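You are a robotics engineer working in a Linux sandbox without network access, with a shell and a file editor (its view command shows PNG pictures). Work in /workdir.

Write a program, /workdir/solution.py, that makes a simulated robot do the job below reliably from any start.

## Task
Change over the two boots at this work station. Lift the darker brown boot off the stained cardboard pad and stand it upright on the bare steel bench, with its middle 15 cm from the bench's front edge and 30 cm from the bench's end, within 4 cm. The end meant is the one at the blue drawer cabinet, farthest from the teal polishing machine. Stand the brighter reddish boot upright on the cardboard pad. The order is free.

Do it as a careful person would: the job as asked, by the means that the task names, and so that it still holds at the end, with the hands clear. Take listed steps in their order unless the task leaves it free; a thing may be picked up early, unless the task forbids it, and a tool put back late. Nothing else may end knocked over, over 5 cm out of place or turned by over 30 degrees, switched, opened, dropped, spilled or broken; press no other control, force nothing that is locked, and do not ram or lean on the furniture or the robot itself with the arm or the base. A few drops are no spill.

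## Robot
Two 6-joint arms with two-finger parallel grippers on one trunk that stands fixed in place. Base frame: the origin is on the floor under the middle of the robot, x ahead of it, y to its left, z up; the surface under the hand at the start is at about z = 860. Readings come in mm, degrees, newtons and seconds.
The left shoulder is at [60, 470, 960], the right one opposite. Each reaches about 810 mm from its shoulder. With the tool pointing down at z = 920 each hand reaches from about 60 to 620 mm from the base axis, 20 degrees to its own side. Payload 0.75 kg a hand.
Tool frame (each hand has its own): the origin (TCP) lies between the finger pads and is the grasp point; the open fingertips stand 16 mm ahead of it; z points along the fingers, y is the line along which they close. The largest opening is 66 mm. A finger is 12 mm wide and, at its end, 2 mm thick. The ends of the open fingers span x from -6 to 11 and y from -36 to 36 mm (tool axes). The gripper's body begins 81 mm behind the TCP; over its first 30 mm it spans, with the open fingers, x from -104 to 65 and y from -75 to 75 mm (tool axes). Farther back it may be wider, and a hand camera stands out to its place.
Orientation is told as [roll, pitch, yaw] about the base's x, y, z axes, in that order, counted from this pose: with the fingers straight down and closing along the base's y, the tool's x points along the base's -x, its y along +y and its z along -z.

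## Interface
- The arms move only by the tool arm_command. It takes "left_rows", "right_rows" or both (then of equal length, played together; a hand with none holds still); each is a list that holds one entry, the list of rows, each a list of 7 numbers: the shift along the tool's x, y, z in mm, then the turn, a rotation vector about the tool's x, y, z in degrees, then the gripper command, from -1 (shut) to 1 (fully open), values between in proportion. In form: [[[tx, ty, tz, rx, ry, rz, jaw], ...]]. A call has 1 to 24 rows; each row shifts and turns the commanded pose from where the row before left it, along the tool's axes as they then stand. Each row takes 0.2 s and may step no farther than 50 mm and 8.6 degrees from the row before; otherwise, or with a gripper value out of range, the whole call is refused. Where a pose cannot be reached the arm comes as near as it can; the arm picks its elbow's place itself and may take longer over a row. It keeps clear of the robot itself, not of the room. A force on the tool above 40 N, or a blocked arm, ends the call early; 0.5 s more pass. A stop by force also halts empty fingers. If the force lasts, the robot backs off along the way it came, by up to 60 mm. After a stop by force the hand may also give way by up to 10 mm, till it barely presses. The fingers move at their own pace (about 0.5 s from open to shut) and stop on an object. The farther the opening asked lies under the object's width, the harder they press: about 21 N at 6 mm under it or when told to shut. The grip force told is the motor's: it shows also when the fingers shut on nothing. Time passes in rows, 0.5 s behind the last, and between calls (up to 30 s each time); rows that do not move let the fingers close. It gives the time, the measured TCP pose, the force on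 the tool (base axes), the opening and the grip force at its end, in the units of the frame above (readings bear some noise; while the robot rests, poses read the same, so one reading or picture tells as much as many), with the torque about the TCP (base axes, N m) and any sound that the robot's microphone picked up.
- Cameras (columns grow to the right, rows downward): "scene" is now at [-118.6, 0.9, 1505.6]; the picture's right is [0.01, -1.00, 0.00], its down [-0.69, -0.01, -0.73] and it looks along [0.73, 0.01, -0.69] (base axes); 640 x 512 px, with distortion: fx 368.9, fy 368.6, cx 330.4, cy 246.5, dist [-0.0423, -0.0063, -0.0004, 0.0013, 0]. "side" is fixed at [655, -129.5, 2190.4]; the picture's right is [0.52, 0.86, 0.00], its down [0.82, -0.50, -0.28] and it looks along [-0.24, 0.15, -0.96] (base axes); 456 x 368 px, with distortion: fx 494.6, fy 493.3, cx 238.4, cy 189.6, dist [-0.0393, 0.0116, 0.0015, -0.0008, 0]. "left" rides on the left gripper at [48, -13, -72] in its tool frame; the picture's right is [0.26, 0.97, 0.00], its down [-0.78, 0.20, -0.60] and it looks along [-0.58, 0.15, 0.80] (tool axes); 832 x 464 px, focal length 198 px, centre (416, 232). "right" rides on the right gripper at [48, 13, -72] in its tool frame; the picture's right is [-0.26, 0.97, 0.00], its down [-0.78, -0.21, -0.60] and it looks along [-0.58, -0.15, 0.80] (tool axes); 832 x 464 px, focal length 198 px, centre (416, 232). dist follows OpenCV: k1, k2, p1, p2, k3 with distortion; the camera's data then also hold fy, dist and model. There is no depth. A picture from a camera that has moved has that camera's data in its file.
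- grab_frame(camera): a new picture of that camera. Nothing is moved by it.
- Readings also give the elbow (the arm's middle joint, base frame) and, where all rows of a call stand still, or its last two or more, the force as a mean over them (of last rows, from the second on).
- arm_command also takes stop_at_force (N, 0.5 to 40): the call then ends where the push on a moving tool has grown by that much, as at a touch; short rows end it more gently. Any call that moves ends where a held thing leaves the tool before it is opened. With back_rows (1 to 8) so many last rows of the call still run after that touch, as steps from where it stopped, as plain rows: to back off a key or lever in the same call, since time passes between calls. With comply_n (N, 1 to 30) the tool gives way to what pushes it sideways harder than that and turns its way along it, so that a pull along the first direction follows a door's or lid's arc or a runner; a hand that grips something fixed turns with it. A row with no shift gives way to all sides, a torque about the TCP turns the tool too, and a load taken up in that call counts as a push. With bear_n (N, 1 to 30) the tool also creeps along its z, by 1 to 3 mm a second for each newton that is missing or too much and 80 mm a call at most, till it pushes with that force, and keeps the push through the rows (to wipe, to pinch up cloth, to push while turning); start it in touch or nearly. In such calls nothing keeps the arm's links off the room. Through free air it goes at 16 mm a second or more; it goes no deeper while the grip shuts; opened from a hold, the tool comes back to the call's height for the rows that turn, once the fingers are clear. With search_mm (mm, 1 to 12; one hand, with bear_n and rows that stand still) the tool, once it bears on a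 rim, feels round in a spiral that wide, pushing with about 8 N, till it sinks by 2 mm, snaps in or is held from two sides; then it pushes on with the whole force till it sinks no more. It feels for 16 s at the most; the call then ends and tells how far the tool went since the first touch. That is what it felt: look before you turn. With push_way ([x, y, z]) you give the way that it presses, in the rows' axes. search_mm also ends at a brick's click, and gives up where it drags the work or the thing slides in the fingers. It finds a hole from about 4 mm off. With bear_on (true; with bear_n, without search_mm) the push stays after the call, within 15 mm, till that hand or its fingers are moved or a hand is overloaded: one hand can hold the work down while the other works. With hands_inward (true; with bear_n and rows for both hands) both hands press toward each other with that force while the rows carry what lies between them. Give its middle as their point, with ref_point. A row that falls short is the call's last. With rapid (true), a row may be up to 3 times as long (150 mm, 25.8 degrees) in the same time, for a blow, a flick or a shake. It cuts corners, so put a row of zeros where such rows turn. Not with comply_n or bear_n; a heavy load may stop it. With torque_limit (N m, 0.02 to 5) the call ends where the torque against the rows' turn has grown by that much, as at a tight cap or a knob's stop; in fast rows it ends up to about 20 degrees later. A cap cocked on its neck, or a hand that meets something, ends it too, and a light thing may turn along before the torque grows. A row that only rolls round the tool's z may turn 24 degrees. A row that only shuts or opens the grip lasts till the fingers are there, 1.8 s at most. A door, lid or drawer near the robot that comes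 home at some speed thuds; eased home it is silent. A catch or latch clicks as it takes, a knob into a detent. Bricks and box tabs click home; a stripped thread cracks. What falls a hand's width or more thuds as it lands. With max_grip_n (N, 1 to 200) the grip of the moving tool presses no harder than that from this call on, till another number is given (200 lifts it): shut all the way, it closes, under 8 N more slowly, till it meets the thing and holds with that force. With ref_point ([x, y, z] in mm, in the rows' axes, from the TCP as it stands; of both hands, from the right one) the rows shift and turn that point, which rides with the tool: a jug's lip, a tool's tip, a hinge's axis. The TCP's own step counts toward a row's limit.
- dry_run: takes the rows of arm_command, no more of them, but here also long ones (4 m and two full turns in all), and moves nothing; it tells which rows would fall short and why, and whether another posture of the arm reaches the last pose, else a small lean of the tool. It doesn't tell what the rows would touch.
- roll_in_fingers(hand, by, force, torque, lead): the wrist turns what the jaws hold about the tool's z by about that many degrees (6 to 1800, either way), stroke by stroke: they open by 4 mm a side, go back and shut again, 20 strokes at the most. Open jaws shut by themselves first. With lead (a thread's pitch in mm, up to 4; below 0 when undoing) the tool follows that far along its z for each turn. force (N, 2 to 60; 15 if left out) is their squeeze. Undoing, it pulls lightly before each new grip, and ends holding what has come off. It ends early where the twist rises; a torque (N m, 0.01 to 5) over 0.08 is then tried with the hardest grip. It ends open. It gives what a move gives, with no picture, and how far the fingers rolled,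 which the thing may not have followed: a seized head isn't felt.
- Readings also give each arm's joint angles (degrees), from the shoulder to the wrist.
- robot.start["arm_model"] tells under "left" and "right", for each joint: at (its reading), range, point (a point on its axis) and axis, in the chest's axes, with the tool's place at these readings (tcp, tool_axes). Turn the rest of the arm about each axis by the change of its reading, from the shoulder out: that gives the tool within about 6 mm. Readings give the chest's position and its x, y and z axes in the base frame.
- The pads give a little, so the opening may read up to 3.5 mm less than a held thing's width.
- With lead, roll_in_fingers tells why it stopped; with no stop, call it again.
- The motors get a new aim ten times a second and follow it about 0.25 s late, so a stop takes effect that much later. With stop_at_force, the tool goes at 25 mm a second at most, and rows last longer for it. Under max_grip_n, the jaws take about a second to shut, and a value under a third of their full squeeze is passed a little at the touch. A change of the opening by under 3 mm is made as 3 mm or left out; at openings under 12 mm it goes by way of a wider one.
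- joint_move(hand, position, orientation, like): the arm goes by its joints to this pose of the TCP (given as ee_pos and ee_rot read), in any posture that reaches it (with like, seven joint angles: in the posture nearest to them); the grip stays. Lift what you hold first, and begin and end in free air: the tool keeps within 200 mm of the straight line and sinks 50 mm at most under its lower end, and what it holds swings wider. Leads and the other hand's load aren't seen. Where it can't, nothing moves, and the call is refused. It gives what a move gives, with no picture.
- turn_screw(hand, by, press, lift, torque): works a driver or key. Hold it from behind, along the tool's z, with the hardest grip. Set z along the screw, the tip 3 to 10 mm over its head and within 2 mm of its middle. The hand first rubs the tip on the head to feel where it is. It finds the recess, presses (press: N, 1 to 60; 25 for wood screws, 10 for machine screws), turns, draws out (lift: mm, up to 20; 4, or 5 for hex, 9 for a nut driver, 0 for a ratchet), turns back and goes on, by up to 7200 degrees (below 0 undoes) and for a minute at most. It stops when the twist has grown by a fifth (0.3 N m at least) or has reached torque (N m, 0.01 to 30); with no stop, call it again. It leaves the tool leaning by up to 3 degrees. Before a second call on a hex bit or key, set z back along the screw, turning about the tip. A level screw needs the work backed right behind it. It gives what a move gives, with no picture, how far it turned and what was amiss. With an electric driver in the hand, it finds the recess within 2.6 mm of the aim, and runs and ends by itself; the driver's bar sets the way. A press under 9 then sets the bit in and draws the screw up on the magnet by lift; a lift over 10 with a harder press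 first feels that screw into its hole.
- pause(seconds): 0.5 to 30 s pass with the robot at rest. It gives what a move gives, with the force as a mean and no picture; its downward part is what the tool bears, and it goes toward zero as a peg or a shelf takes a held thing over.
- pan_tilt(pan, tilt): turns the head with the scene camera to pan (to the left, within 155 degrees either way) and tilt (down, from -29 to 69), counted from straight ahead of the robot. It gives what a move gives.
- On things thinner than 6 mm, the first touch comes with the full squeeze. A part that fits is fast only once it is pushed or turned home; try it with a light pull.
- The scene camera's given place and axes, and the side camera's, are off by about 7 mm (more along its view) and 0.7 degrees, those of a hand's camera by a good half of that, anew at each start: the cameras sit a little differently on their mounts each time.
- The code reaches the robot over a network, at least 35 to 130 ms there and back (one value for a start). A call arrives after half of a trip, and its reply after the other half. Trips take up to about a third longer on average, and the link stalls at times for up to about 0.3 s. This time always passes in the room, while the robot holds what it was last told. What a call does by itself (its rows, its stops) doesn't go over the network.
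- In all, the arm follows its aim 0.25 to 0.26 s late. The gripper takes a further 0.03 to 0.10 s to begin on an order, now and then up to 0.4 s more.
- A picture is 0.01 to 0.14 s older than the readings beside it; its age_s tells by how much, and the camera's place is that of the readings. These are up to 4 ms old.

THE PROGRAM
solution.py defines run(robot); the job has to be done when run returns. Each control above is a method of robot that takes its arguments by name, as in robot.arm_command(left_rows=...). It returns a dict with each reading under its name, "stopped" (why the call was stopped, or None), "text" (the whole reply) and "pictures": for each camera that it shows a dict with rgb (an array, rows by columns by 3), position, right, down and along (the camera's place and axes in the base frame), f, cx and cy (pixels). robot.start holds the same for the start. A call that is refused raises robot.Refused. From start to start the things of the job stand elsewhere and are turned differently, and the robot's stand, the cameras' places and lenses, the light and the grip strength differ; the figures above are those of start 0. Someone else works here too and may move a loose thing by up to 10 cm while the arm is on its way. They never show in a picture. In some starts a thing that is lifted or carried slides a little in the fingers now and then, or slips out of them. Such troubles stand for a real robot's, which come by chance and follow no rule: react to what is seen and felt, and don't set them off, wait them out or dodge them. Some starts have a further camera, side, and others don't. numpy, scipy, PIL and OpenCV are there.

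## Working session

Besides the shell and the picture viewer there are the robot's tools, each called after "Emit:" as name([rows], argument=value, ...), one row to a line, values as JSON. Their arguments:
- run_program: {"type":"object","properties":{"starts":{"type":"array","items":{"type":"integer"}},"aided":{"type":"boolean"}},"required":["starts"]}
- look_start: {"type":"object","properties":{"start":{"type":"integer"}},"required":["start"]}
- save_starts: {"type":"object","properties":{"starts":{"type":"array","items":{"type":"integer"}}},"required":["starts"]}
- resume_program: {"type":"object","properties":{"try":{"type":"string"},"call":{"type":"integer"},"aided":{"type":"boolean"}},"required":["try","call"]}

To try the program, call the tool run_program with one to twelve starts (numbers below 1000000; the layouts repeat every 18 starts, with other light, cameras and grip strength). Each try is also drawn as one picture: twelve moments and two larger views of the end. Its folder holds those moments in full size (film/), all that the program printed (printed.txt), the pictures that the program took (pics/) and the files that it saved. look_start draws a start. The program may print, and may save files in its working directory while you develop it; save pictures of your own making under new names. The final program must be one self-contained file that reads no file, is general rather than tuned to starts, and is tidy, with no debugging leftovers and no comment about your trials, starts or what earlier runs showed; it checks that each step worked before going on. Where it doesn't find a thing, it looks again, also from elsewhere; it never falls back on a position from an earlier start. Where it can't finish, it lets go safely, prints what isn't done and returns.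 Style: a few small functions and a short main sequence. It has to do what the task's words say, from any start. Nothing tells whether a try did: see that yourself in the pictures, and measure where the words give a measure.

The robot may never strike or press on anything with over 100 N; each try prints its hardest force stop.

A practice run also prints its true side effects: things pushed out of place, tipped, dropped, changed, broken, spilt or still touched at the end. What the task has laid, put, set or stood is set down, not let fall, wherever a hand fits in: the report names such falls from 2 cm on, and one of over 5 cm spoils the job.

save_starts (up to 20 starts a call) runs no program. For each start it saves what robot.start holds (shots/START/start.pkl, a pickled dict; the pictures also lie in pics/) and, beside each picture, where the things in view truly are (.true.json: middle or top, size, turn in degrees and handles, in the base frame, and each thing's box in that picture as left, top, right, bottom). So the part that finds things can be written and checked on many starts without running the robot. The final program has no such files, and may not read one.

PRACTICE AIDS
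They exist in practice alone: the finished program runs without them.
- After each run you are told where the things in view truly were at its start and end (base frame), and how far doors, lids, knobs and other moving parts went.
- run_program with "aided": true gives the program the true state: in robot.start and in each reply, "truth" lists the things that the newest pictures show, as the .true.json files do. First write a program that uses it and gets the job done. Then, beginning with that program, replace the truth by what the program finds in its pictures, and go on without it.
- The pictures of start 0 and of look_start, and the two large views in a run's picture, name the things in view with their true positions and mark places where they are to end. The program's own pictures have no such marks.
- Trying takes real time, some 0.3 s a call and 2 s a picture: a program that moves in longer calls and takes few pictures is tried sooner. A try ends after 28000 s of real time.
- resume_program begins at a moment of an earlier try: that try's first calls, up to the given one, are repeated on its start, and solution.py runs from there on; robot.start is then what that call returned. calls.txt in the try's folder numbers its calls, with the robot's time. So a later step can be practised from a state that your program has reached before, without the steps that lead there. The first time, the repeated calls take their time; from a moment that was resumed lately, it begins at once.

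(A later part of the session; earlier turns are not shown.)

Emit:
run_program(starts=[18,19,20,22,23,24,25,26,28,29,30,34], aided=true)

```text
start 18: the program ran to its end; ended at 166 s after 159 calls; force stops 0; side effects: none; picture: runs/012_start18/film.png
truly, at the start (base frame, mm): dark right boot middle [579.0, 179.0, 962.0], turned 90.0 degrees; reddish left boot middle [348.0, 249.0, 959.0], turned -91.0 degrees; stained cardboard pad middle [590.0, 230.0, 862.0], turned 90.0 degrees
truly, at the end (base frame, mm): dark right boot middle [593.0, 182.0, 962.0], turned 89.0 degrees; reddish left boot middle [402.0, 260.0, 959.0], turned -91.0 degrees; stained cardboard pad middle [608.0, 233.0, 862.0], turned 89.0 degrees
CYC 25 8 163 | k 2 miss [-1.1 -0.7  0.8] push [0. 0. 0.] | shut w 6.8 tw 8.0 [-2. -1.  0.] | lift n 1 tw 8.0 tilt 1 2 w 6.5 swing [-2.  1. -2.] low 32.0 | down dz 1 low -1.0 tilt 2 | open dz -3 tilt 0 | out dz 49 tw -0.0 [ 1.  4. -1.] tilt 0
CYC 35 4 163 | k 0 miss [ 1.3 -0.1  0.3] push [-78. -36.   0.] | shut w 0.0 tw -2.0 [-78. -36.   0.] | lift n 0 tw -2.0 tilt 0 0 w 0.0 swing [-75. -33. -25.] low 0.0 | down dz -7 low 0.0 tilt 0 | open dz -7 tilt 0 | out dz 47 tw -0.0 [0. 0. 0.] tilt 0
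CYC 45 0 163 | k 2 miss [1.4 0.7 3.4] push [0. 0. 0.] | shut w 10.2 tw -18.0 [ 3.  2. -1.] | lift n 1 tw -17.0 tilt 3 4 w 9.2 swing [1. 6. 4.] low 35.0 | down dz 5 low -1.0 tilt 3 | open dz 2 tilt 0 | out dz 43 tw 1.0 [-3.  5. -2.] tilt 0
CYC 35 8 157 | k 1 miss [ 0.2  1.3 -3. ] push [0. 0. 0.] | shut w 11.9 tw -1.0 [ 3. -1.  0.] | lift n 1 tw 8.0 tilt 8 9 w 8.2 swing [ 1.  5. -3.] low 30.0 | down dz 7 low -3.0 tilt 9 | open dz 2 tilt 8 | out dz 44 tw -5.0 [-2. 12. -6.] tilt 0
CYC 35 4 157 | k 1 miss [ 3.   0.5 -2.3] push [0. 0. 0.] | shut w 11.2 tw -4.0 [ 4. -3.  0.] | lift n 1 tw 5.0 tilt 9 10 w 7.5 swing [ 2.  4. -4.] low 25.0 | down dz 8 low -3.0 tilt 11 | open dz 1 tilt 10 | out dz 45 tw -3.0 [ 1. 17. -7.] tilt 0
CYC 35 0 163 | k 2 miss [ 4.8 -1.2 -0.7] push [-0. -1.  0.] | shut w 10.5 tw -10.0 [ 5. -4.  0.] | lift n 1 tw -1.0 tilt 13 13 w 6.5 swing [-1.  7. -0.] low 12.0 | down dz 8 low -1.0 tilt 12 | open dz -1 tilt 11 | out dz 47 tw -6.0 [-3. 18. -8.] tilt 0
CYC 45 8 157 | k 2 miss [ 3.8 -2.7  6.3] push [0. 1. 0.] | shut w 13.6 tw -7.0 [ 5.  4. -1.] | lift n 1 tw 5.0 tilt 12 14 w 7.8 swing [ 5. 12. -0.] low 22.0 | down dz 10 low -4.0 tilt 14 | open dz 2 tilt 13 | out dz 44 tw -2.0 [ 4. 23. -8.] tilt 0
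CYC 45 4 157 | k 2 miss [ 4.8 -1.2  3. ] push [-1. -3.  2.] | shut w 12.6 tw -10.0 [-0. -2.  0.] | lift n 1 tw 2.0 tilt 12 13 w 7.5 swing [3. 8. 1.] low 21.0 | down dz 9 low -4.0 tilt 14 | open dz 1 tilt 14 | out dz 45 tw -2.0 [ 1. 22. -8.] tilt 0
CYC 25 0 163 | k 2 miss [-1.3 -0.6  0.6] push [0. 0. 0.] | shut w 6.1 tw -5.0 [-1. -1.  0.] | lift n 1 tw -5.0 tilt 1 1 w 6.1 swing [-0.  1. -1.] low 35.0 | down dz 2 low 0.0 tilt 1 | open dz -3 tilt 0 | out dz 49 tw -0.0 [0. 2. 0.] tilt 0

start 19: the program ran to its end; ended at 159 s after 150 calls; force stops 0; side effects: none; picture: runs/012_start19/film.png
truly, at the start (base frame, mm): dark right boot middle [629.0, 179.0, 962.0], turned 90.0 degrees; reddish left boot middle [405.0, 247.0, 959.0], turned 90.0 degrees; stained cardboard pad middle [640.0, 230.0, 862.0], turned 90.0 degrees
truly, at the end (base frame, mm): dark right boot middle [629.0, 179.0, 962.0], turned 90.0 degrees; reddish left boot middle [405.0, 259.0, 959.0], turned 89.0 degrees; stained cardboard pad middle [640.0, 230.0, 862.0], turned 90.0 degrees
CYC 25 0 163 | k 2 miss [ 0.   0.  -1.4] push [ 0. -0.  0.] | shut w 6.5 tw -4.0 [ 0. -0.  0.] | lift n 1 tw -4.0 tilt 0 1 w 6.3 swing [ 1.  1. -0.] low 29.0 | down dz 1 low 0.0 tilt 0 | open dz 1 tilt 0 | out dz 46 tw 0.0 [ 0. -0.  0.] tilt 0
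CYC 25 8 163 | k 1 miss [ 2.   1.5 -1. ] push [ 0. -0.  0.] | shut w 7.0 tw 7.0 [1. 1. 0.] | lift n 1 tw 7.0 tilt 0 1 w 6.8 swing [2. 2. 1.] low 31.0 | down dz 1 low 0.0 tilt 1 | open dz -3 tilt 0 | out dz 46 tw 0.0 [0. 2. 0.] tilt 0
CYC 35 0 157 | k 0 miss [1.5 0.9 1.8] push [ 0. -0.  0.] | shut w 11.2 tw -5.0 [ 4. -0.  0.] | lift n 1 tw -5.0 tilt 1 1 w 11.2 swing [4. 1. 1.] low 32.0 | down dz 1 low 0.0 tilt 1 | open dz 2 tilt 0 | out dz 45 tw 0.0 [0. 1. 0.] tilt 0
CYC 45 4 163 | k 2 miss [-1.6 -1.4  2.7] push [ 0. -0. -1.] | shut w 13.5 tw -7.0 [10.  8.  0.] | lift n 1 tw -7.0 tilt 2 2 w 12.5 swing [5. 5. 1.] low 32.0 | down dz 3 low -1.0 tilt 2 | open dz 4 tilt 0 | out dz 44 tw 0.0 [-1.  3. -2.] tilt 0
CYC 15 0 157 | k 1 miss [-0.8  0.9 -2.2] push [ 0. -0.  0.] | shut w 4.8 tw -4.0 [-1. -0.  0.] | lift n 1 tw -5.0 tilt 1 1 w 4.6 swing [-2.  2.  1.] low 31.0 | down dz 1 low 0.0 tilt 1 | open dz 1 tilt 0 | out dz 48 tw -1.0 [-0.  1.  0.] tilt 0
CYC 35 4 163 | k 0 miss [ 0.9  0.6 -0.1] push [ 0. -0.  0.] | shut w 9.7 tw 1.0 [ 4. -0.  0.] | lift n 1 tw 2.0 tilt 1 4 w 8.4 swing [4. 1. 0.] low 29.0 | down dz 4 low -1.0 tilt 5 | open dz 2 tilt 1 | out dz 46 tw -3.0 [-2.  6. -3.] tilt 0
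CYC 35 0 163 | k 1 miss [ 1.3  1.8 -0. ] push [ 0. -0.  0.] | shut w 9.9 tw -2.0 [ 3. -1.  0.] | lift n 1 tw -2.0 tilt 1 2 w 9.5 swing [ 3. -0.  0.] low 30.0 | down dz 1 low 0.0 tilt 1 | open dz -2 tilt 0 | out dz 49 tw -1.0 [-1.  1.  0.] tilt 0
CYC 35 4 157 | k 0 miss [ 1.7  0.8 -0. ] push [ 0. -0.  0.] | shut w 11.4 tw -3.0 [ 4. -0. -1.] | lift n 1 tw -2.0 tilt 1 2 w 11.2 swing [ 4.  0. -1.] low 29.0 | down dz 1 low 0.0 tilt 1 | open dz -1 tilt 0 | out dz 49 tw 0.0 [-1.  2. -1.] tilt 0
CYC 45 0 157 | k 2 miss [0.2 1.9 7.4] push [-0. -1.  0.] | shut w 13.5 tw -10.0 [ 8.  2. -1.] | lift n 1 tw -9.0 tilt 2 2 w 12.3 swing [6. 3. 1.] low 30.0 | down dz 3 low -1.0 tilt 3 | open dz 5 tilt 0 | out dz 43 tw -1.0 [-2.  4. -2.] tilt 0

start 20: the program ran to its end; ended at 168 s after 156 calls; force stops 3, the hardest at 43 N; side effects: none; picture: runs/012_start20/film.png
truly, at the start (base frame, mm): dark right boot middle [579.0, 129.0, 962.0], turned 90.0 degrees; finishing bench top top [642.0, 700.0, 860.0], turned -90.0 degrees; reddish left boot middle [384.0, 253.0, 959.0], turned 102.0 degrees; stained cardboard pad middle [590.0, 180.0, 862.0], turned 90.0 degrees
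truly, at the end (base frame, mm): dark right boot middle [584.0, 128.0, 962.0], turned 89.0 degrees; reddish left boot middle [422.0, 262.0, 959.0], turned 90.0 degrees; stained cardboard pad middle [597.0, 179.0, 862.0], turned 89.0 degrees
CYC 35 8 157 | k 2 miss [-0.5  0.1 -2.4] push [ 0. -0.  0.] | shut w 12.0 tw 1.0 [4. 1. 0.] | lift n 1 tw 8.0 tilt 5 7 w 8.4 swing [ 1.  7. -2.] low 22.0 | down dz 5 low 0.0 tilt 6 | open dz 6 tilt 0 | out dz 40 tw -9.0 [-9.  6. -4.] tilt 0
CYC 35 8 163 | k 2 miss [ 0.8  2.1 -3.6] push [ 0. -0.  0.] | shut w 9.2 tw 4.0 [3. 3. 0.] | lift n 1 tw 7.0 tilt 2 3 w 8.4 swing [ 1.  5. -1.] low 28.0 | down dz 2 low -1.0 tilt 2 | open dz 4 tilt 0 | out dz 42 tw -1.0 [-1.  4. -1.] tilt 0
CYC 35 0 163 | k 1 miss [ 1.2 -2.   2. ] push [ 0. -0.  0.] | shut w 8.4 tw 4.0 [5. 1. 0.] | lift n 1 tw 4.0 tilt 1 0 w 0.0 swing [4. 1. 2.] low 0.0 | down dz 33 low 0.0 tilt 1 | open dz 37 tilt 0 | out dz 51 tw 1.0 [-29.   1.  -1.] tilt 0
CYC 35 4 163 | k 2 miss [ 1.8  1.7 -2.2] push [ 0. -0.  0.] | shut w 9.6 tw 4.0 [5. 2. 0.] | lift n 1 tw 9.0 tilt 2 0 w 0.0 swing [  8.  10. -37.] low 0.0 | down dz 35 low 0.0 tilt 0 | open dz 35 tilt 0 | out dz 55 tw 0.0 [ 0. -0.  0.] tilt 0
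CYC 25 4 157 | k 2 miss [ 0.6  0.8 -0.4] push [ 0. -0.  0.] | shut w 6.4 tw 4.0 [ 0. -1.  0.] | lift n 1 tw 3.0 tilt 0 1 w 6.4 swing [-1.  1. -2.] low 30.0 | down dz 1 low 0.0 tilt 1 | open dz -2 tilt 0 | out dz 48 tw 0.0 [-1.  1. -1.] tilt 0
CYC 25 8 157 | k 1 miss [ 0.8  0.6 -0. ] push [ 0. -0.  0.] | shut w 6.8 tw 1.0 [-1.  1. -1.] | lift n 1 tw 1.0 tilt 0 1 w 6.4 swing [-2. -0.  0.] low 30.0 | down dz 1 low 0.0 tilt 1 | open dz -1 tilt 0 | out dz 47 tw -1.0 [0. 1. 0.] tilt 0
CYC 35 4 157 | k 0 miss [-2.3  1.3  2.2] push [ 0. -0.  0.] | shut w 10.4 tw 2.0 [2. 2. 0.] | lift n 1 tw 7.0 tilt 5 10 w 6.8 swing [-0.  5. -1.] low 20.0 | down dz 10 low 0.0 tilt 10 | open dz 11 tilt 5 | out dz 29 tw -11.0 [-3.  9. -7.] tilt 0
CYC 15 0 157 | k 1 miss [ 2.4  1.5 -2.8] push [ 0. -0.  0.] | shut w 4.4 tw -8.0 [-0. -1.  0.] | lift n 1 tw -9.0 tilt 1 1 w 4.0 swing [-2. -0. -0.] low 31.0 | down dz -0 low 0.0 tilt 0 | open dz -1 tilt 0 | out dz 53 tw 0.0 [ 0. -0.  0.] tilt 0
CYC 25 0 157 | k 1 miss [ 0.  -1.3 -0.4] push [ 0. -0.  0.] | shut w 7.2 tw 0.0 [ 3. -1.  0.] | lift n 1 tw 1.0 tilt 0 4 w 3.6 swing [  5.   6. -37.] low -1.0 | down dz 39 low -1.0 tilt 2 | open dz 39 tilt 0 | out dz 56 tw 0.0 [-0.  4. -1.] tilt 0

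start 22: the program ran to its end; ended at 168 s after 145 calls; force stops 0; side effects: reddish left boot was let fall 3 cm into its place; picture: runs/012_start22/film.png
truly, at the start (base frame, mm): dark right boot middle [629.0, 179.0, 962.0], turned 90.0 degrees; reddish left boot middle [406.0, 232.0, 959.0], turned 97.0 degrees; stained cardboard pad middle [640.0, 230.0, 862.0], turned 90.0 degrees
truly, at the end (base frame, mm): dark right boot middle [629.0, 179.0, 962.0], turned 90.0 degrees; reddish left boot middle [443.0, 223.0, 959.0], turned 98.0 degrees; stained cardboard pad middle [640.0, 230.0, 862.0], turned 90.0 degrees
CYC 35 0 157 | k 2 miss [-0.7  2.6  3.8] push [ 0. -1. -1.] | shut w 11.4 tw -9.0 [ 6. -2.  0.] | lift n 1 tw -8.0 tilt 0 1 w 11.3 swing [ 4. -0.  0.] low 34.0 | down dz 0 low 0.0 tilt 1 | open dz 1 tilt 0 | out dz 47 tw -1.0 [-0.  1.  0.] tilt 0
CYC 45 8 157 | k 2 miss [-4.1 -3.1  6. ] push [-1.  1. -1.] | shut w 16.5 tw -2.0 [11.  9. -1.] | lift n 1 tw 7.0 tilt 0 0 w 0.0 swing [ -1.  27. -37.] low 0.0 | down dz -10 low 0.0 tilt 0 | open dz -10 tilt 0 | out dz 50 tw 0.0 [ 0. -0.  0.] tilt 0
CYC 25 4 157 | k 1 miss [ 0.7  0.7 -2.9] push [ 0. -0.  0.] | shut w 8.1 tw -2.0 [ 1. -1.  0.] | lift n 1 tw 1.0 tilt 3 3 w 7.4 swing [-1.  0. -1.] low 25.0 | down dz 4 low -2.0 tilt 2 | open dz 4 tilt 0 | out dz 44 tw -1.0 [-3.  1. -3.] tilt 0
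CYC 45 8 163 | k 0 miss [-4.  -1.1  2.2] push [ 0. -0.  0.] | shut w 15.2 tw -2.0 [ 1.  1. -1.] | lift n 1 tw 8.0 tilt 11 12 w 8.2 swing [-2. 11. -2.] low 17.0 | down dz 10 low -3.0 tilt 12 | open dz 12 tilt 7 | out dz 36 tw -17.0 [-7. 16. -8.] tilt 0
CYC 35 4 163 | k 1 miss [-0.5  1.8  0. ] push [ 0. -0.  0.] | shut w 9.6 tw -4.0 [ 1. -0.  0.] | lift n 1 tw -2.0 tilt 1 3 w 9.4 swing [-0.  2.  2.] low 29.0 | down dz 1 low -1.0 tilt 1 | open dz 1 tilt 0 | out dz 47 tw 0.0 [-1.  3. -1.] tilt 0
CYC 45 0 163 | k 0 miss [-4.7  0.7  2.1] push [ 0. -0.  0.] | shut w 12.7 tw -8.0 [ 0.  1. -1.] | lift n 1 tw -2.0 tilt 0 0 w 0.0 swing [  0.  -3. -34.] low 0.0 | down dz 24 low -1.0 tilt 2 | open dz 27 tilt 0 | out dz 35 tw 3.0 [-29.  -2.   2.] tilt 5
LOST 0.2222222222222222
CYC 45 4 163 | k 0 miss [-2.2  0.3  1.4] push [ 0. -0.  0.] | shut w 14.4 tw -4.0 [3. 2. 0.] | lift n 1 tw 5.0 tilt 9 0 w 0.0 swing [-1.  8. -2.] low 0.0 | down dz -10 low 0.0 tilt 0 | open dz -10 tilt 0 | out dz 49 tw 0.0 [ 0. -0.  0.] tilt 0
CYC 45 0 157 | k 2 miss [-4.1 -0.6  6.8] push [ 0. -0. -1.] | shut w 13.0 tw -11.0 [ 9.  3. -1.] | lift n 1 tw -10.0 tilt 0 0 w 0.0 swing [ 1.  1. -0.] low 0.0 | down dz -8 low 0.0 tilt 0 | open dz -9 tilt 0 | out dz 49 tw 0.0 [ 0. -0.  0.] tilt 0

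start 23: the program ran to its end; ended at 161 s after 155 calls; force stops 0; side effects: none; picture: runs/012_start23/film.png
truly, at the start (base frame, mm): dark right boot middle [579.0, 129.0, 962.0], turned 90.0 degrees; reddish left boot middle [416.0, 234.0, 959.0], turned 92.0 degrees; stained cardboard pad middle [590.0, 180.0, 862.0], turned 90.0 degrees
truly, at the end (base frame, mm): dark right boot middle [580.0, 129.0, 962.0], turned 90.0 degrees; finishing bench top top [642.0, 700.0, 860.0], turned -90.0 degrees; reddish left boot middle [405.0, 249.0, 959.0], turned 86.0 degrees; stained cardboard pad middle [591.0, 180.0, 862.0], turned 90.0 degrees
CYC 45 4 163 | k 2 miss [-3.3 -1.   2.7] push [ 0. -0. -1.] | shut w 13.6 tw -7.0 [ 9.  5. -1.] | lift n 1 tw 6.0 tilt 14 14 w 7.6 swing [-0. 14. -2.] low 15.0 | down dz 11 low -2.0 tilt 14 | open dz 5 tilt 12 | out dz 43 tw -15.0 [-11.  13.  -8.] tilt 2
CYC 15 3 157 | k 1 miss [-0.6  0.4 -0.9] push [ 0. -0.  0.] | shut w 4.8 tw 2.0 [ 0. -0.  0.] | lift n 1 tw 4.0 tilt 2 4 w 4.4 swing [-2. -0.  1.] low 29.0 | down dz 1 low -1.0 tilt 3 | open dz 1 tilt 0 | out dz 49 tw -1.0 [-1.  5. -3.] tilt 0
CYC 35 8 163 | k 1 miss [ 1.4  0.4 -2. ] push [ 0. -0.  0.] | shut w 10.4 tw 1.0 [ 4. -0.  0.] | lift n 1 tw 8.0 tilt 5 5 w 8.2 swing [ 4.  3. -1.] low 24.0 | down dz 6 low -1.0 tilt 6 | open dz 7 tilt 1 | out dz 41 tw -2.0 [-1.  8. -4.] tilt 0
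CYC 35 0 157 | k 1 miss [-3.3  0.1  1.2] push [ 0. -0. -1.] | shut w 11.4 tw -8.0 [ 3. -1. -1.] | lift n 1 tw -7.0 tilt 1 2 w 11.0 swing [-0. -2. -0.] low 29.0 | down dz 1 low 0.0 tilt 2 | open dz 1 tilt 0 | out dz 46 tw 0.0 [ 0.  3. -1.] tilt 0
CYC 45 4 157 | k 2 miss [-5.9 -3.3  8.6] push [-1.  0. -1.] | shut w 13.8 tw -9.0 [10.  8. -1.] | lift n 1 tw -7.0 tilt 3 4 w 12.0 swing [ 1.  3. -0.] low 31.0 | down dz 3 low -1.0 tilt 5 | open dz 2 tilt 0 | out dz 46 tw 0.0 [-1.  7. -3.] tilt 0
CYC 25 0 157 | k 1 miss [ 0.6  0.1 -2.4] push [ 0. -0.  0.] | shut w 8.0 tw -8.0 [ 1. -0.  0.] | lift n 1 tw -6.0 tilt 2 3 w 7.6 swing [-1. -0. -1.] low 26.0 | down dz 1 low 0.0 tilt 1 | open dz 1 tilt 0 | out dz 46 tw -1.0 [-2.  2. -1.] tilt 0
CYC 15 0 157 | k 1 miss [-1.  -0.7 -1.8] push [ 0. -0.  0.] | shut w 4.8 tw -6.0 [-2.  0.  0.] | lift n 1 tw -6.0 tilt 0 1 w 4.8 swing [-2. -1. -1.] low 31.0 | down dz 1 low 0.0 tilt 1 | open dz -1 tilt 0 | out dz 51 tw 0.0 [ 0.  2. -1.] tilt 0
CYC 45 8 163 | k 2 miss [-3.3 -2.7  4.1] push [ 0. -0. -1.] | shut w 13.6 tw -9.0 [ 7.  3. -1.] | lift n 1 tw 4.0 tilt 12 13 w 8.0 swing [-0. 11. -2.] low 20.0 | down dz 10 low -3.0 tilt 13 | open dz 5 tilt 11 | out dz 43 tw -14.0 [-10.  11.  -7.] tilt 2
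CYC 35 0 163 | k 1 miss [-0.4  0.2  0.2] push [ 1. -0.  0.] | shut w 8.8 tw -6.0 [12. -2.  1.] | lift n 1 tw -4.0 tilt 5 8 w 8.0 swing [10. -1. -0.] low 24.0 | down dz 3 low -3.0 tilt 6 | open dz -0 tilt 0 | out dz 48 tw -3.0 [-2.  8. -7.] tilt 0

start 24: the program ran to its end; ended at 168 s after 155 calls; force stops 0; side effects: none; picture: runs/012_start24/film.png
truly, at the start (base frame, mm): dark right boot middle [579.0, 179.0, 962.0], turned 90.0 degrees; reddish left boot middle [372.0, 278.0, 959.0], turned 78.0 degrees; stained cardboard pad middle [590.0, 230.0, 862.0], turned 90.0 degrees
truly, at the end (base frame, mm): dark right boot middle [579.0, 179.0, 962.0], turned 90.0 degrees; finishing bench top top [642.0, 750.0, 860.0], turned -90.0 degrees; reddish left boot middle [399.0, 257.0, 959.0], turned 89.0 degrees; stained cardboard pad middle [590.0, 230.0, 862.0], turned 90.0 degrees
CYC 35 4 157 | k 1 miss [-1.1 -1.8  1.8] push [ 0. -0. -1.] | shut w 12.4 tw -8.0 [6. 3. 0.] | lift n 1 tw -7.0 tilt 1 2 w 12.0 swing [3. 1. 2.] low 28.0 | down dz 3 low -1.0 tilt 1 | open dz -1 tilt 0 | out dz 50 tw 0.0 [ 2.  1. -1.] tilt 0
CYC 35 0 157 | k 2 miss [ 3.1 -1.3  4.2] push [ 0. -0. -1.] | shut w 11.2 tw -13.0 [ 9. -1. -1.] | lift n 1 tw -12.0 tilt 1 2 w 11.2 swing [ 6. -0.  5.] low 28.0 | down dz 3 low 0.0 tilt 1 | open dz 1 tilt 0 | out dz 49 tw 0.0 [-1.  1. -1.] tilt 0
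CYC 45 8 157 | k 2 miss [-1.9 -1.6  8. ] push [-1.  3.  0.] | shut w 15.6 tw -2.0 [10. 10. -1.] | lift n 1 tw 8.0 tilt 12 13 w 8.0 swing [-2. 17.  0.] low 15.0 | down dz 9 low -2.0 tilt 13 | open dz 5 tilt 10 | out dz 42 tw -16.0 [-11.  14.  -7.] tilt 2
CYC 45 0 157 | k 2 miss [-4.4 -2.4  6. ] push [-0. -1.  0.] | shut w 12.8 tw -12.0 [7. 3. 1.] | lift n 1 tw -12.0 tilt 3 3 w 12.4 swing [2. 3. 4.] low 29.0 | down dz 3 low -1.0 tilt 3 | open dz 4 tilt 0 | out dz 44 tw 0.0 [-6.  7. -2.] tilt 0
CYC 35 4 163 | k 0 miss [-3.8 -0.7  2.4] push [ 0. -0.  0.] | shut w 9.2 tw 1.0 [-1.  0.  0.] | lift n 1 tw 2.0 tilt 1 1 w 8.8 swing [-2.  1.  1.] low 31.0 | down dz 0 low 0.0 tilt 1 | open dz -2 tilt 0 | out dz 50 tw 0.0 [0. 1. 0.] tilt 0
CYC 25 0 157 | k 1 miss [ 0.6  0.7 -0.2] push [ 0. -0.  0.] | shut w 8.0 tw -7.0 [ 2. -0.  0.] | lift n 1 tw -5.0 tilt 2 2 w 7.6 swing [-1. -0.  0.] low 26.0 | down dz 2 low -1.0 tilt 1 | open dz -0 tilt 0 | out dz 50 tw 0.0 [-1.  1. -1.] tilt 0
CYC 35 8 157 | k 2 miss [ 1.1  1.3 -1.2] push [ 0. -0. -1.] | shut w 20.8 tw -1.0 [11.  1.  0.] | lift n 1 tw 14.0 tilt 10 11 w 8.8 swing [2. 8. 0.] low 15.0 | down dz 10 low -1.0 tilt 11 | open dz 8 tilt 9 | out dz 40 tw -13.0 [-11.   9.  -7.] tilt 2
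CYC 25 8 157 | k 2 miss [ 0.6  1.5 -4.9] push [ 0. -0.  0.] | shut w 8.4 tw 3.0 [ 1. -1.  0.] | lift n 1 tw 4.0 tilt 3 3 w 8.0 swing [-0.  1.  1.] low 26.0 | down dz 1 low 0.0 tilt 2 | open dz -0 tilt 0 | out dz 49 tw 0.0 [-0.  3. -2.] tilt 0
CYC 45 8 163 | k 0 miss [-4.9  0.6  1.1] push [ 0. -0.  0.] | shut w 12.0 tw -9.0 [ 6. -0. -1.] | lift n 1 tw -8.0 tilt 1 2 w 11.6 swing [6. 1. 1.] low 27.0 | down dz 3 low 0.0 tilt 1 | open dz -0 tilt 0 | out dz 50 tw 0.0 [-1.  1. -1.] tilt 0

start 25: the program ran to its end; ended at 158 s after 149 calls; force stops 0; side effects: none; picture: runs/012_start25/film.png
truly, at the start (base frame, mm): dark right boot middle [629.0, 179.0, 962.0], turned 90.0 degrees; reddish left boot middle [407.0, 282.0, 959.0], turned 103.0 degrees; stained cardboard pad middle [640.0, 230.0, 862.0], turned 90.0 degrees
truly, at the end (base frame, mm): dark right boot middle [629.0, 179.0, 962.0], turned 90.0 degrees; finishing bench top top [692.0, 750.0, 860.0], turned -90.0 degrees; reddish left boot middle [412.0, 247.0, 959.0], turned 77.0 degrees; stained cardboard pad middle [640.0, 230.0, 862.0], turned 90.0 degrees
CYC 15 3 157 | k 1 miss [0.7 1.8 2.9] push [ 0. -0.  0.] | shut w 4.0 tw -6.0 [-1. -0.  0.] | lift n 1 tw -6.0 tilt 1 0 w 4.0 swing [-2.  0. -0.] low 32.0 | down dz 1 low 0.0 tilt 1 | open dz 1 tilt 0 | out dz 53 tw 0.0 [-0.  1.  0.] tilt 0
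CYC 45 0 163 | k 0 miss [-3.6 -0.5  1.8] push [ 0. -0.  0.] | shut w 12.6 tw -7.0 [2. 1. 0.] | lift n 1 tw -5.0 tilt 2 3 w 11.2 swing [ 3.  1. -0.] low 31.0 | down dz 3 low -1.0 tilt 4 | open dz 4 tilt 0 | out dz 43 tw -1.0 [ 0.  6. -3.] tilt 0
CYC 15 0 157 | k 1 miss [ 0.1  0.5 -0.4] push [ 0. -0.  0.] | shut w 4.3 tw -10.0 [-1.  1.  0.] | lift n 1 tw -10.0 tilt 0 0 w 4.3 swing [-2. -1. -0.] low 32.0 | down dz -0 low 0.0 tilt 0 | open dz -1 tilt 0 | out dz 52 tw 0.0 [0. 1. 0.] tilt 0
CYC 45 0 157 | k 2 miss [-4.   0.9  5.5] push [-1.  1. -1.] | shut w 13.3 tw -11.0 [ 8.  4. -1.] | lift n 1 tw -10.0 tilt 1 2 w 12.2 swing [1. 3. 0.] low 32.0 | down dz 2 low -1.0 tilt 2 | open dz 3 tilt 0 | out dz 45 tw 0.0 [-2.  3. -1.] tilt 0
CYC 35 0 157 | k 1 miss [-1.1  1.2  1. ] push [ 0. -0.  0.] | shut w 10.8 tw -6.0 [ 1. -1.  0.] | lift n 1 tw -6.0 tilt 0 1 w 10.8 swing [ 3. -2. -1.] low 31.0 | down dz 0 low 0.0 tilt 1 | open dz 1 tilt 0 | out dz 46 tw 0.0 [0. 1. 0.] tilt 0
CYC 25 0 157 | k 1 miss [ 1.1  0.9 -3. ] push [ 0. -0.  0.] | shut w 6.8 tw -9.0 [ 1. -0.  0.] | lift n 1 tw -9.0 tilt 1 1 w 6.5 swing [-0. -0. -1.] low 30.0 | down dz 1 low -1.0 tilt 1 | open dz 1 tilt 0 | out dz 47 tw 0.0 [-1.  1. -1.] tilt 0
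CYC 25 4 157 | k 1 miss [ 0.6 -0.2 -1.5] push [ 0. -0.  0.] | shut w 6.8 tw -4.0 [ 1. -1.  0.] | lift n 1 tw -2.0 tilt 2 3 w 6.8 swing [-2.  0. -0.] low 25.0 | down dz 3 low -1.0 tilt 2 | open dz 3 tilt 0 | out dz 45 tw -1.0 [-3.  2. -2.] tilt 0
CYC 45 4 157 | k 2 miss [-4.9 -0.6  5.4] push [ 0. -0. -1.] | shut w 13.3 tw -8.0 [ 9.  6. -1.] | lift n 1 tw -7.0 tilt 2 3 w 11.9 swing [ 0.  5. -0.] low 31.0 | down dz 2 low -1.0 tilt 3 | open dz 3 tilt 0 | out dz 43 tw -1.0 [ 0.  6. -2.] tilt 0
CYC 45 8 157 | k 0 miss [-0.4 -0.   3. ] push [ 0. -0.  0.] | shut w 14.4 tw -6.0 [ 3. -0. -1.] | lift n 1 tw 3.0 tilt 10 10 w 8.3 swing [-1.  9. -2.] low 19.0 | down dz 10 low -1.0 tilt 10 | open dz 10 tilt 4 | out dz 38 tw -11.0 [-5. 12. -7.] tilt 0

start 26: the program ran to its end; ended at 176 s after 160 calls; force stops 1, the hardest at 40 N; side effects: none; picture: runs/012_start26/film.png
truly, at the start (base frame, mm): dark right boot middle [579.0, 129.0, 962.0], turned 90.0 degrees; finishing bench top top [642.0, 700.0, 860.0], turned -90.0 degrees; reddish left boot middle [376.0, 186.0, 959.0], turned 94.0 degrees; stained cardboard pad middle [590.0, 180.0, 862.0], turned 90.0 degrees
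truly, at the end (base frame, mm): dark right boot middle [585.0, 128.0, 962.0], turned 88.0 degrees; finishing bench top top [642.0, 700.0, 860.0], turned -90.0 degrees; reddish left boot middle [413.0, 254.0, 959.0], turned 83.0 degrees; stained cardboard pad middle [598.0, 178.0, 862.0], turned 88.0 degrees
CYC 15 3 157 | k 1 miss [0.2 1.8 0.5] push [ 0. -0.  0.] | shut w 4.2 tw -4.0 [-1. -0.  0.] | lift n 1 tw -4.0 tilt 0 0 w 4.2 swing [-2.  1. -1.] low 31.0 | down dz 1 low 0.0 tilt 1 | open dz -2 tilt 0 | out dz 51 tw 0.0 [-0.  2.  0.] tilt 0
CYC 35 4 163 | k 2 miss [ 0.4  0.1 -1.6] push [ 0. -0.  0.] | shut w 9.9 tw -3.0 [ 2. -1.  0.] | lift n 1 tw -2.0 tilt 1 6 w 7.6 swing [ 1.  1. -0.] low 25.0 | down dz 6 low -1.0 tilt 7 | open dz 3 tilt 2 | out dz 46 tw -6.0 [-3.  9. -4.] tilt 0
CYC 45 0 163 | k 2 miss [-3.8  1.  19.3] push [ 60. -12.   1.] | shut w 0.0 tw -1.0 [ 61. -15.   0.] | lift n 1 tw -1.0 tilt 0 0 w 0.0 swing [ 59. -10. -14.] low 0.0 | down dz 38 low 0.0 tilt 0 | open dz 37 tilt 0 | out dz 57 tw 0.0 [ 0. -0.  0.] tilt 0
CYC 35 4 157 | k 1 miss [ 1.3  1.8 -1.8] push [ 0. -0.  0.] | shut w 11.0 tw -4.0 [ 3. -0.  0.] | lift n 1 tw 5.0 tilt 9 10 w 7.6 swing [ 1.  6. -2.] low 21.0 | down dz 8 low -2.0 tilt 10 | open dz 3 tilt 7 | out dz 43 tw -13.0 [-8.  9. -7.] tilt 0
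CYC 35 8 157 | k 1 miss [-3.2  1.6  0.4] push [ 0. -0.  0.] | shut w 15.6 tw -1.0 [17. -0.  0.] | lift n 1 tw 15.0 tilt 12 14 w 7.6 swing [ 6.  8. -4.] low 3.0 | down dz 19 low -6.0 tilt 12 | open dz 8 tilt 10 | out dz 39 tw -25.0 [-11.   1. -14.] tilt 0
CYC 45 4 157 | k 2 miss [ 2.5 -0.4  6.2] push [-1. -2.  0.] | shut w 17.5 tw -4.0 [ 4. -2. -1.] | lift n 1 tw 2.0 tilt 10 10 w 8.7 swing [3. 6. 0.] low 20.0 | down dz 9 low -3.0 tilt 11 | open dz 5 tilt 8 | out dz 44 tw -16.0 [-6. 13. -7.] tilt 0
CYC 25 8 157 | k 2 miss [ 0.   0.5 -6.6] push [ 0. -0.  0.] | shut w 8.4 tw 4.0 [ 0. -0.  0.] | lift n 1 tw 6.0 tilt 2 2 w 7.6 swing [-0.  1. -1.] low 31.0 | down dz 2 low -1.0 tilt 3 | open dz 1 tilt 0 | out dz 46 tw 0.0 [ 1.  4. -2.] tilt 0
CYC 15 0 157 | k 1 miss [ 1.7  1.9 -0.2] push [ 0. -0.  0.] | shut w 4.2 tw -2.0 [-1.  0.  0.] | lift n 1 tw -3.0 tilt 0 0 w 4.2 swing [0. 1. 0.] low 31.0 | down dz 0 low 0.0 tilt 1 | open dz 1 tilt 0 | out dz 52 tw 0.0 [0. 1. 0.] tilt 0
CYC 45 8 157 | k 2 miss [-0.7  0.8  6.8] push [-0. -1.  0.] | shut w 23.9 tw -4.0 [12. -0.  0.] | lift n 1 tw -3.0 tilt 6 7 w 11.0 swing [ 4. 11.  0.] low 25.0 | down dz 6 low -2.0 tilt 7 | open dz 5 tilt 2 | out dz 45 tw -7.0 [-5. 12. -5.] tilt 0

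start 28: the program ran to its end; ended at 179 s after 162 calls; force stops 0; side effects: none; picture: runs/012_start28/film.png
truly, at the start (base frame, mm): dark right boot middle [579.0, 179.0, 962.0], turned 90.0 degrees; reddish left boot middle [396.0, 249.0, 959.0], turned 88.0 degrees; stained cardboard pad middle [590.0, 230.0, 862.0], turned 90.0 degrees
truly, at the end (base frame, mm): dark right boot middle [579.0, 179.0, 962.0], turned 90.0 degrees; finishing bench top top [642.0, 750.0, 860.0], turned -90.0 degrees; reddish left boot middle [403.0, 258.0, 959.0], turned 84.0 degrees; stained cardboard pad middle [590.0, 230.0, 862.0], turned 90.0 degrees
CYC 35 8 157 | k 2 miss [ 1.5 -2.4  0.7] push [ 0. -0.  0.] | shut w 11.5 tw -1.0 [ 4. -1.  0.] | lift n 0 tw 5.0 tilt 4 5 w 8.5 swing [ 3.  1. -4.] low 22.0 | down dz 6 low -1.0 tilt 5 | open dz 7 tilt 0 | out dz 41 tw -8.0 [-6.  8. -4.] tilt 0
CYC 35 4 157 | k 1 miss [-0.5  1.9 -0.4] push [ 0. -0.  0.] | shut w 13.3 tw 0.0 [3. 1. 0.] | lift n 1 tw 8.0 tilt 8 9 w 8.1 swing [ 1.  7. -4.] low 24.0 | down dz 8 low -1.0 tilt 8 | open dz 9 tilt 2 | out dz 34 tw -10.0 [-4. 11. -6.] tilt 0
CYC 25 0 157 | k 2 miss [ 4.9 -0.2 14.5] push [-59. -16.   0.] | shut w 0.0 tw 0.0 [-59. -16.   0.] | lift n 0 tw 0.0 tilt 0 0 w 0.0 swing [-49.  -7.  -3.] low 0.0 | down dz -9 low 0.0 tilt 0 | open dz -10 tilt 0 | out dz 51 tw 0.0 [ 0. -0.  0.] tilt 0
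CYC 45 0 163 | k 1 miss [-4.9  0.3  2. ] push [ 0. -0. -1.] | shut w 13.3 tw -8.0 [ 5. -2.  0.] | lift n 1 tw 5.0 tilt 10 11 w 8.1 swing [-3.  6. -3.] low 19.0 | down dz 9 low -3.0 tilt 11 | open dz 3 tilt 9 | out dz 45 tw -12.0 [-6. 11. -6.] tilt 2
CYC 35 0 157 | k 2 miss [ 2.  -0.3  0.4] push [-0. -1.  0.] | shut w 10.4 tw -4.0 [ 5. -3.  1.] | lift n 1 tw 4.0 tilt 10 11 w 7.4 swing [ 4.  2. -1.] low 25.0 | down dz 5 low -3.0 tilt 11 | open dz 6 tilt 6 | out dz 41 tw -10.0 [-3. 12. -6.] tilt 2
CYC 35 8 163 | k 2 miss [ 0.8  0.4 -2.1] push [ 0. -0.  0.] | shut w 8.9 tw 3.0 [ 1. -1.  0.] | lift n 1 tw 6.0 tilt 0 0 w 0.0 swing [  2.   7. -41.] low 0.0 | down dz 9 low 0.0 tilt 1 | open dz -6 tilt 0 | out dz 47 tw 6.0 [-25.   9.   0.] tilt 0
CYC 45 8 163 | k 2 miss [-0.4 -0.6  2.3] push [ 1. -0. -1.] | shut w 15.2 tw 1.0 [10.  1.  0.] | lift n 1 tw 8.0 tilt 7 7 w 9.2 swing [ 3.  8. -4.] low 16.0 | down dz 9 low -2.0 tilt 7 | open dz 11 tilt 1 | out dz 35 tw -4.0 [ 0. 10. -5.] tilt 0
CYC 15 3 157 | k 2 miss [ 0.6  0.1 -0.6] push [ 0. -0.  0.] | shut w 4.8 tw 1.0 [-1.  0.  0.] | lift n 1 tw 3.0 tilt 2 2 w 4.8 swing [-2.  0. -1.] low 26.0 | down dz 2 low -1.0 tilt 2 | open dz 0 tilt 0 | out dz 49 tw 0.0 [-2.  1. -2.] tilt 0
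CYC 45 4 163 | k 2 miss [-5.1 -1.6  1.4] push [ 0. -0. -1.] | shut w 14.1 tw -7.0 [ 9.  6. -1.] | lift n 1 tw 14.0 tilt 2 2 w 4.8 swing [ -2.   6. -20.] low 8.0 | down dz 21 low 0.0 tilt 0 | open dz 13 tilt 2 | out dz 34 tw -6.0 [-4. -3.  1.] tilt 0

start 29: the program ran to its end; ended at 181 s after 163 calls; force stops 0; side effects: none; picture: runs/012_start29/film.png
truly, at the start (base frame, mm): dark right boot middle [579.0, 129.0, 962.0], turned 90.0 degrees; reddish left boot middle [415.0, 240.0, 959.0], turned 91.0 degrees; stained cardboard pad middle [590.0, 180.0, 862.0], turned 90.0 degrees
truly, at the end (base frame, mm): dark right boot middle [589.0, 131.0, 962.0], turned 89.0 degrees; finishing bench top top [642.0, 700.0, 860.0], turned -90.0 degrees; reddish left boot middle [415.0, 257.0, 959.0], turned 84.0 degrees; stained cardboard pad middle [603.0, 182.0, 862.0], turned 89.0 degrees
CYC 15 3 157 | k 2 miss [ 1.1  3.  -0.2] push [ 0. -0.  0.] | shut w 4.8 tw 4.0 [ 1. -1.  0.] | lift n 1 tw 4.0 tilt 1 1 w 4.8 swing [ 0.  1. -0.] low 28.0 | down dz 2 low -1.0 tilt 1 | open dz 1 tilt 0 | out dz 48 tw 0.0 [-1.  1. -1.] tilt 0
CYC 45 0 163 | k 2 miss [-0.5  1.2  1.4] push [-0. -1.  0.] | shut w 12.0 tw -7.0 [ 7. -3.  0.] | lift n 1 tw -5.0 tilt 2 12 w 7.6 swing [ 5. -1. -1.] low 22.0 | down dz 9 low -3.0 tilt 12 | open dz 11 tilt 6 | out dz 39 tw -10.0 [-2. 13. -7.] tilt 2
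CYC 35 0 163 | k 2 miss [ 2.1  2.1 -2.7] push [ 0. -0.  0.] | shut w 8.4 tw -4.0 [ 1. -1.  1.] | lift n 1 tw -3.0 tilt 3 4 w 8.4 swing [ 2.  1. -0.] low 30.0 | down dz 2 low -1.0 tilt 3 | open dz 2 tilt 0 | out dz 45 tw -1.0 [-1.  5. -3.] tilt 0
CYC 25 4 163 | k 2 miss [ 0.  -0.5  2.9] push [ 0. -0.  0.] | shut w 5.9 tw 2.0 [ 1. -1.  0.] | lift n 1 tw 3.0 tilt 1 0 w 0.0 swing [  3.   5. -25.] low 0.0 | down dz 18 low 0.0 tilt 1 | open dz 20 tilt 0 | out dz 26 tw 1.0 [-40.  -4.   0.] tilt 0
CYC 35 4 157 | k 2 miss [-0.7  2.7  1.6] push [ 0. -1.  0.] | shut w 11.0 tw -3.0 [ 8. -3.  0.] | lift n 1 tw 3.0 tilt 5 0 w 0.0 swing [ 8.  4. -2.] low 0.0 | down dz -7 low 0.0 tilt 0 | open dz -7 tilt 0 | out dz 48 tw 2.0 [-8. -0.  0.] tilt 0
CYC 35 0 157 | k 2 miss [0.9 1.4 4.3] push [ 0. -0.  0.] | shut w 10.3 tw -7.0 [ 2. -4.  0.] | lift n 1 tw 15.0 tilt 3 2 w 0.0 swing [  5.  -5. -23.] low -1.0 | down dz -4 low -1.0 tilt 2 | open dz -6 tilt 2 | out dz 46 tw 0.0 [-5.  1.  0.] tilt 2
CYC 25 0 163 | k 2 miss [ 0.3  0.8 -2. ] push [ 0. -0.  0.] | shut w 5.1 tw -4.0 [ 0. -1. -1.] | lift n 1 tw -4.0 tilt 1 2 w 5.1 swing [1. 1. 1.] low 31.0 | down dz -0 low 0.0 tilt 2 | open dz 1 tilt 0 | out dz 44 tw -2.0 [-6.  5. -1.] tilt 0
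CYC 25 8 157 | k 2 miss [ 0.4  1.4 -3. ] push [ 0. -0.  0.] | shut w 7.6 tw 6.0 [-0. -1.  0.] | lift n 1 tw 6.0 tilt 0 1 w 7.4 swing [ 0.  0. -0.] low 31.0 | down dz 1 low 0.0 tilt 1 | open dz 1 tilt 0 | out dz 47 tw 0.0 [0. 2. 0.] tilt 0
CYC 45 4 163 | k 0 miss [-2.9  0.8  1.6] push [ 0. -0.  0.] | shut w 14.6 tw -1.0 [ 4. -1.  0.] | lift n 1 tw 8.0 tilt 10 11 w 8.4 swing [ 0.  8. -3.] low 16.0 | down dz 29 low 0.0 tilt 1 | open dz 14 tilt 0 | out dz 35 tw -3.0 [-3. -4. -1.] tilt 0

start 30: the program ran to its end; ended at 183 s after 161 calls; force stops 2, the hardest at 40 N; side effects: none; picture: runs/012_start30/film.png
truly, at the start (base frame, mm): dark right boot middle [579.0, 179.0, 962.0], turned 90.0 degrees; reddish left boot middle [389.0, 264.0, 959.0], turned 76.0 degrees; stained cardboard pad middle [590.0, 230.0, 862.0], turned 90.0 degrees
truly, at the end (base frame, mm): dark right boot middle [582.0, 178.0, 962.0], turned 89.0 degrees; finishing bench top top [642.0, 750.0, 860.0], turned -90.0 degrees; reddish left boot middle [409.0, 261.0, 959.0], turned 90.0 degrees; stained cardboard pad middle [594.0, 229.0, 862.0], turned 89.0 degrees
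CYC 25 0 157 | k 2 miss [ 0.3  0.7 -2.9] push [ 0. -0.  0.] | shut w 6.8 tw -7.0 [-0. -1.  0.] | lift n 1 tw -7.0 tilt 1 0 w 6.5 swing [-2. -0. -3.] low 29.0 | down dz 1 low 0.0 tilt 0 | open dz -0 tilt 0 | out dz 49 tw 0.0 [ 0. -0.  0.] tilt 0
CYC 35 8 157 | k 0 miss [-0.4  1.5  1.8] push [ 0. -0.  0.] | shut w 12.0 tw 3.0 [4. 5. 0.] | lift n 1 tw 10.0 tilt 0 4 w 0.0 swing [  0.  22. -37.] low -1.0 | down dz 38 low 0.0 tilt 0 | open dz 44 tilt 0 | out dz 52 tw 1.0 [-25.  -2.   0.] tilt 0
CYC 45 4 157 | k 2 miss [-3.1  1.   5. ] push [ 0. -0.  0.] | shut w 17.3 tw -2.0 [8. 2. 0.] | lift n 1 tw 7.0 tilt 10 3 w 0.0 swing [-2. 10. -3.] low 0.0 | down dz -5 low 0.0 tilt 3 | open dz -5 tilt 0 | out dz 42 tw 1.0 [-7.  1.  0.] tilt 3
CYC 45 4 163 | k 2 miss [ 0.7  2.5 -0.8] push [ 0. -1.  0.] | shut w 15.8 tw -1.0 [ 5. -1.  0.] | lift n 1 tw 7.0 tilt 11 15 w 7.6 swing [ 0.  9. -1.] low 12.0 | down dz 11 low 0.0 tilt 15 | open dz 11 tilt 10 | out dz 34 tw -16.0 [-11.  16.  -8.] tilt 2
CYC 25 0 163 | k 1 miss [ 0.9 -0.6 -2.2] push [ 0. -0.  0.] | shut w 6.8 tw 9.0 [ 1. -0.  0.] | lift n 1 tw 9.0 tilt 3 3 w 6.7 swing [ 1. -0.  1.] low 32.0 | down dz 0 low -1.0 tilt 3 | open dz -0 tilt 0 | out dz 46 tw 0.0 [ 1.  4. -2.] tilt 0
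CYC 25 4 163 | k 2 miss [ 1.5  2.2 -5.6] push [ 0. -0.  0.] | shut w 6.7 tw 3.0 [ 1. -0.  0.] | lift n 0 tw 4.0 tilt 0 0 w 0.0 swing [ 1.  0. -0.] low 0.0 | down dz 38 low 0.0 tilt 0 | open dz 38 tilt 0 | out dz 45 tw 0.0 [ 0. -0.  0.] tilt 0
CYC 45 0 157 | k 2 miss [-0.6  4.1  6. ] push [ 0. -0.  0.] | shut w 14.6 tw -5.0 [9. 1. 0.] | lift n 1 tw 4.0 tilt 11 12 w 8.4 swing [-1. 10. -1.] low 18.0 | down dz 10 low -1.0 tilt 12 | open dz 11 tilt 6 | out dz 37 tw -13.0 [-8. 13. -8.] tilt 0
CYC 15 0 157 | k 2 miss [ 1.8  0.7 -1.7] push [ 0. -0.  0.] | shut w 4.9 tw 3.0 [-0. -1.  0.] | lift n 1 tw 4.0 tilt 1 1 w 4.8 swing [-0.  0. -0.] low 29.0 | down dz 1 low 0.0 tilt 0 | open dz -0 tilt 0 | out dz 50 tw 0.0 [0. 1. 0.] tilt 0
CYC 35 0 157 | k 2 miss [ 0.4  0.6 -0.3] push [-1. -1.  0.] | shut w 10.8 tw -9.0 [ 1. -2.  0.] | lift n 1 tw -8.0 tilt 2 3 w 10.1 swing [-2. -0. -2.] low 27.0 | down dz 4 low -1.0 tilt 4 | open dz 1 tilt 0 | out dz 47 tw 0.0 [ 0.  7. -3.] tilt 0

start 34: the program ran to its end; ended at 163 s after 151 calls; force stops 1, the hardest at 40 N; side effects: none; picture: runs/012_start34/film.png
truly, at the start (base frame, mm): dark right boot middle [579.0, 179.0, 962.0], turned 90.0 degrees; finishing bench top top [642.0, 750.0, 860.0], turned -90.0 degrees; reddish left boot middle [364.0, 239.0, 959.0], turned 82.0 degrees; stained cardboard pad middle [590.0, 230.0, 862.0], turned 90.0 degrees
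truly, at the end (base frame, mm): dark right boot middle [585.0, 177.0, 962.0], turned 88.0 degrees; finishing bench top top [642.0, 750.0, 860.0], turned -90.0 degrees; reddish left boot middle [398.0, 258.0, 959.0], turned 89.0 degrees; stained cardboard pad middle [599.0, 227.0, 862.0], turned 88.0 degrees
CYC 35 0 157 | k 2 miss [0.6 0.4 0.2] push [-0. -1.  0.] | shut w 11.1 tw -7.0 [ 4. -3.  0.] | lift n 1 tw -4.0 tilt 0 0 w 0.0 swing [  3.   5. -37.] low 0.0 | down dz 12 low 0.0 tilt 0 | open dz 17 tilt 0 | out dz 35 tw 1.0 [-32.  -0.   1.] tilt 0
CYC 25 4 157 | k 1 miss [ 1.5  0.1 -0.5] push [ 0. -0.  0.] | shut w 7.8 tw 2.0 [ 3. -1.  0.] | lift n 1 tw 3.0 tilt 2 2 w 7.0 swing [0. 1. 1.] low 28.0 | down dz 6 low -1.0 tilt 7 | open dz 4 tilt 2 | out dz 48 tw -5.0 [-1.  9. -5.] tilt 0
CYC 15 0 157 | k 1 miss [-1.7  0.7 -0.7] push [ 0. -0.  0.] | shut w 4.1 tw -10.0 [-1. -1.  0.] | lift n 1 tw -10.0 tilt 1 0 w 4.1 swing [-3. -1. -0.] low 35.0 | down dz -0 low 0.0 tilt 0 | open dz -2 tilt 0 | out dz 51 tw 0.0 [0. 1. 0.] tilt 0
CYC 35 0 163 | k 0 miss [-2.5  1.   0.1] push [ 0. -0.  0.] | shut w 9.6 tw -4.0 [ 0. -0. -1.] | lift n 1 tw 3.0 tilt 8 9 w 6.7 swing [-4.  6. -1.] low 19.0 | down dz 7 low 0.0 tilt 8 | open dz 2 tilt 5 | out dz 45 tw -12.0 [-9.  7. -6.] tilt 0
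CYC 45 4 163 | k 2 miss [-1.3  0.   1.3] push [ 0. -2.  0.] | shut w 14.1 tw -5.0 [ 8. -2.  0.] | lift n 1 tw 7.0 tilt 1 2 w 0.0 swing [  1.  19. -31.] low -1.0 | down dz -9 low -1.0 tilt 2 | open dz -11 tilt 1 | out dz 52 tw 1.0 [ 0. -0.  0.] tilt 2
CYC 35 4 157 | k 1 miss [ 2.   1.2 -1.6] push [ 0. -0.  0.] | shut w 12.6 tw -2.0 [ 3. -0.  0.] | lift n 1 tw 6.0 tilt 8 9 w 8.1 swing [ 2.  4. -1.] low 21.0 | down dz 6 low -1.0 tilt 9 | open dz 3 tilt 4 | out dz 47 tw -14.0 [-11.  11.  -6.] tilt 0
CYC 25 0 163 | k 1 miss [ 0.5  0.6 -1.2] push [ 0. -0.  0.] | shut w 6.7 tw -2.0 [ 2. -1. -1.] | lift n 1 tw -1.0 tilt 1 2 w 6.7 swing [-1. -0.  1.] low 28.0 | down dz 2 low -1.0 tilt 2 | open dz -1 tilt 0 | out dz 47 tw 0.0 [-0.  3. -2.] tilt 0
CYC 45 0 163 | k 0 miss [-2.   0.7  2.3] push [ 0. -0.  0.] | shut w 13.3 tw -5.0 [10. -0. -1.] | lift n 0 tw 2.0 tilt 0 4 w 2.6 swing [  7.  16. -26.] low 1.0 | down dz 30 low -2.0 tilt 5 | open dz 30 tilt 5 | out dz 50 tw -1.0 [ 2. -7. -3.] tilt 0
CYC 45 0 157 | k 2 miss [-1.1  0.1  9. ] push [ 0. -0.  0.] | shut w 12.9 tw -10.0 [ 5.  1. -1.] | lift n 1 tw -9.0 tilt 1 3 w 12.2 swing [4. 2. 1.] low 34.0 | down dz 1 low -1.0 tilt 3 | open dz 3 tilt 0 | out dz 44 tw 0.0 [-2.  5. -2.] tilt 0
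```

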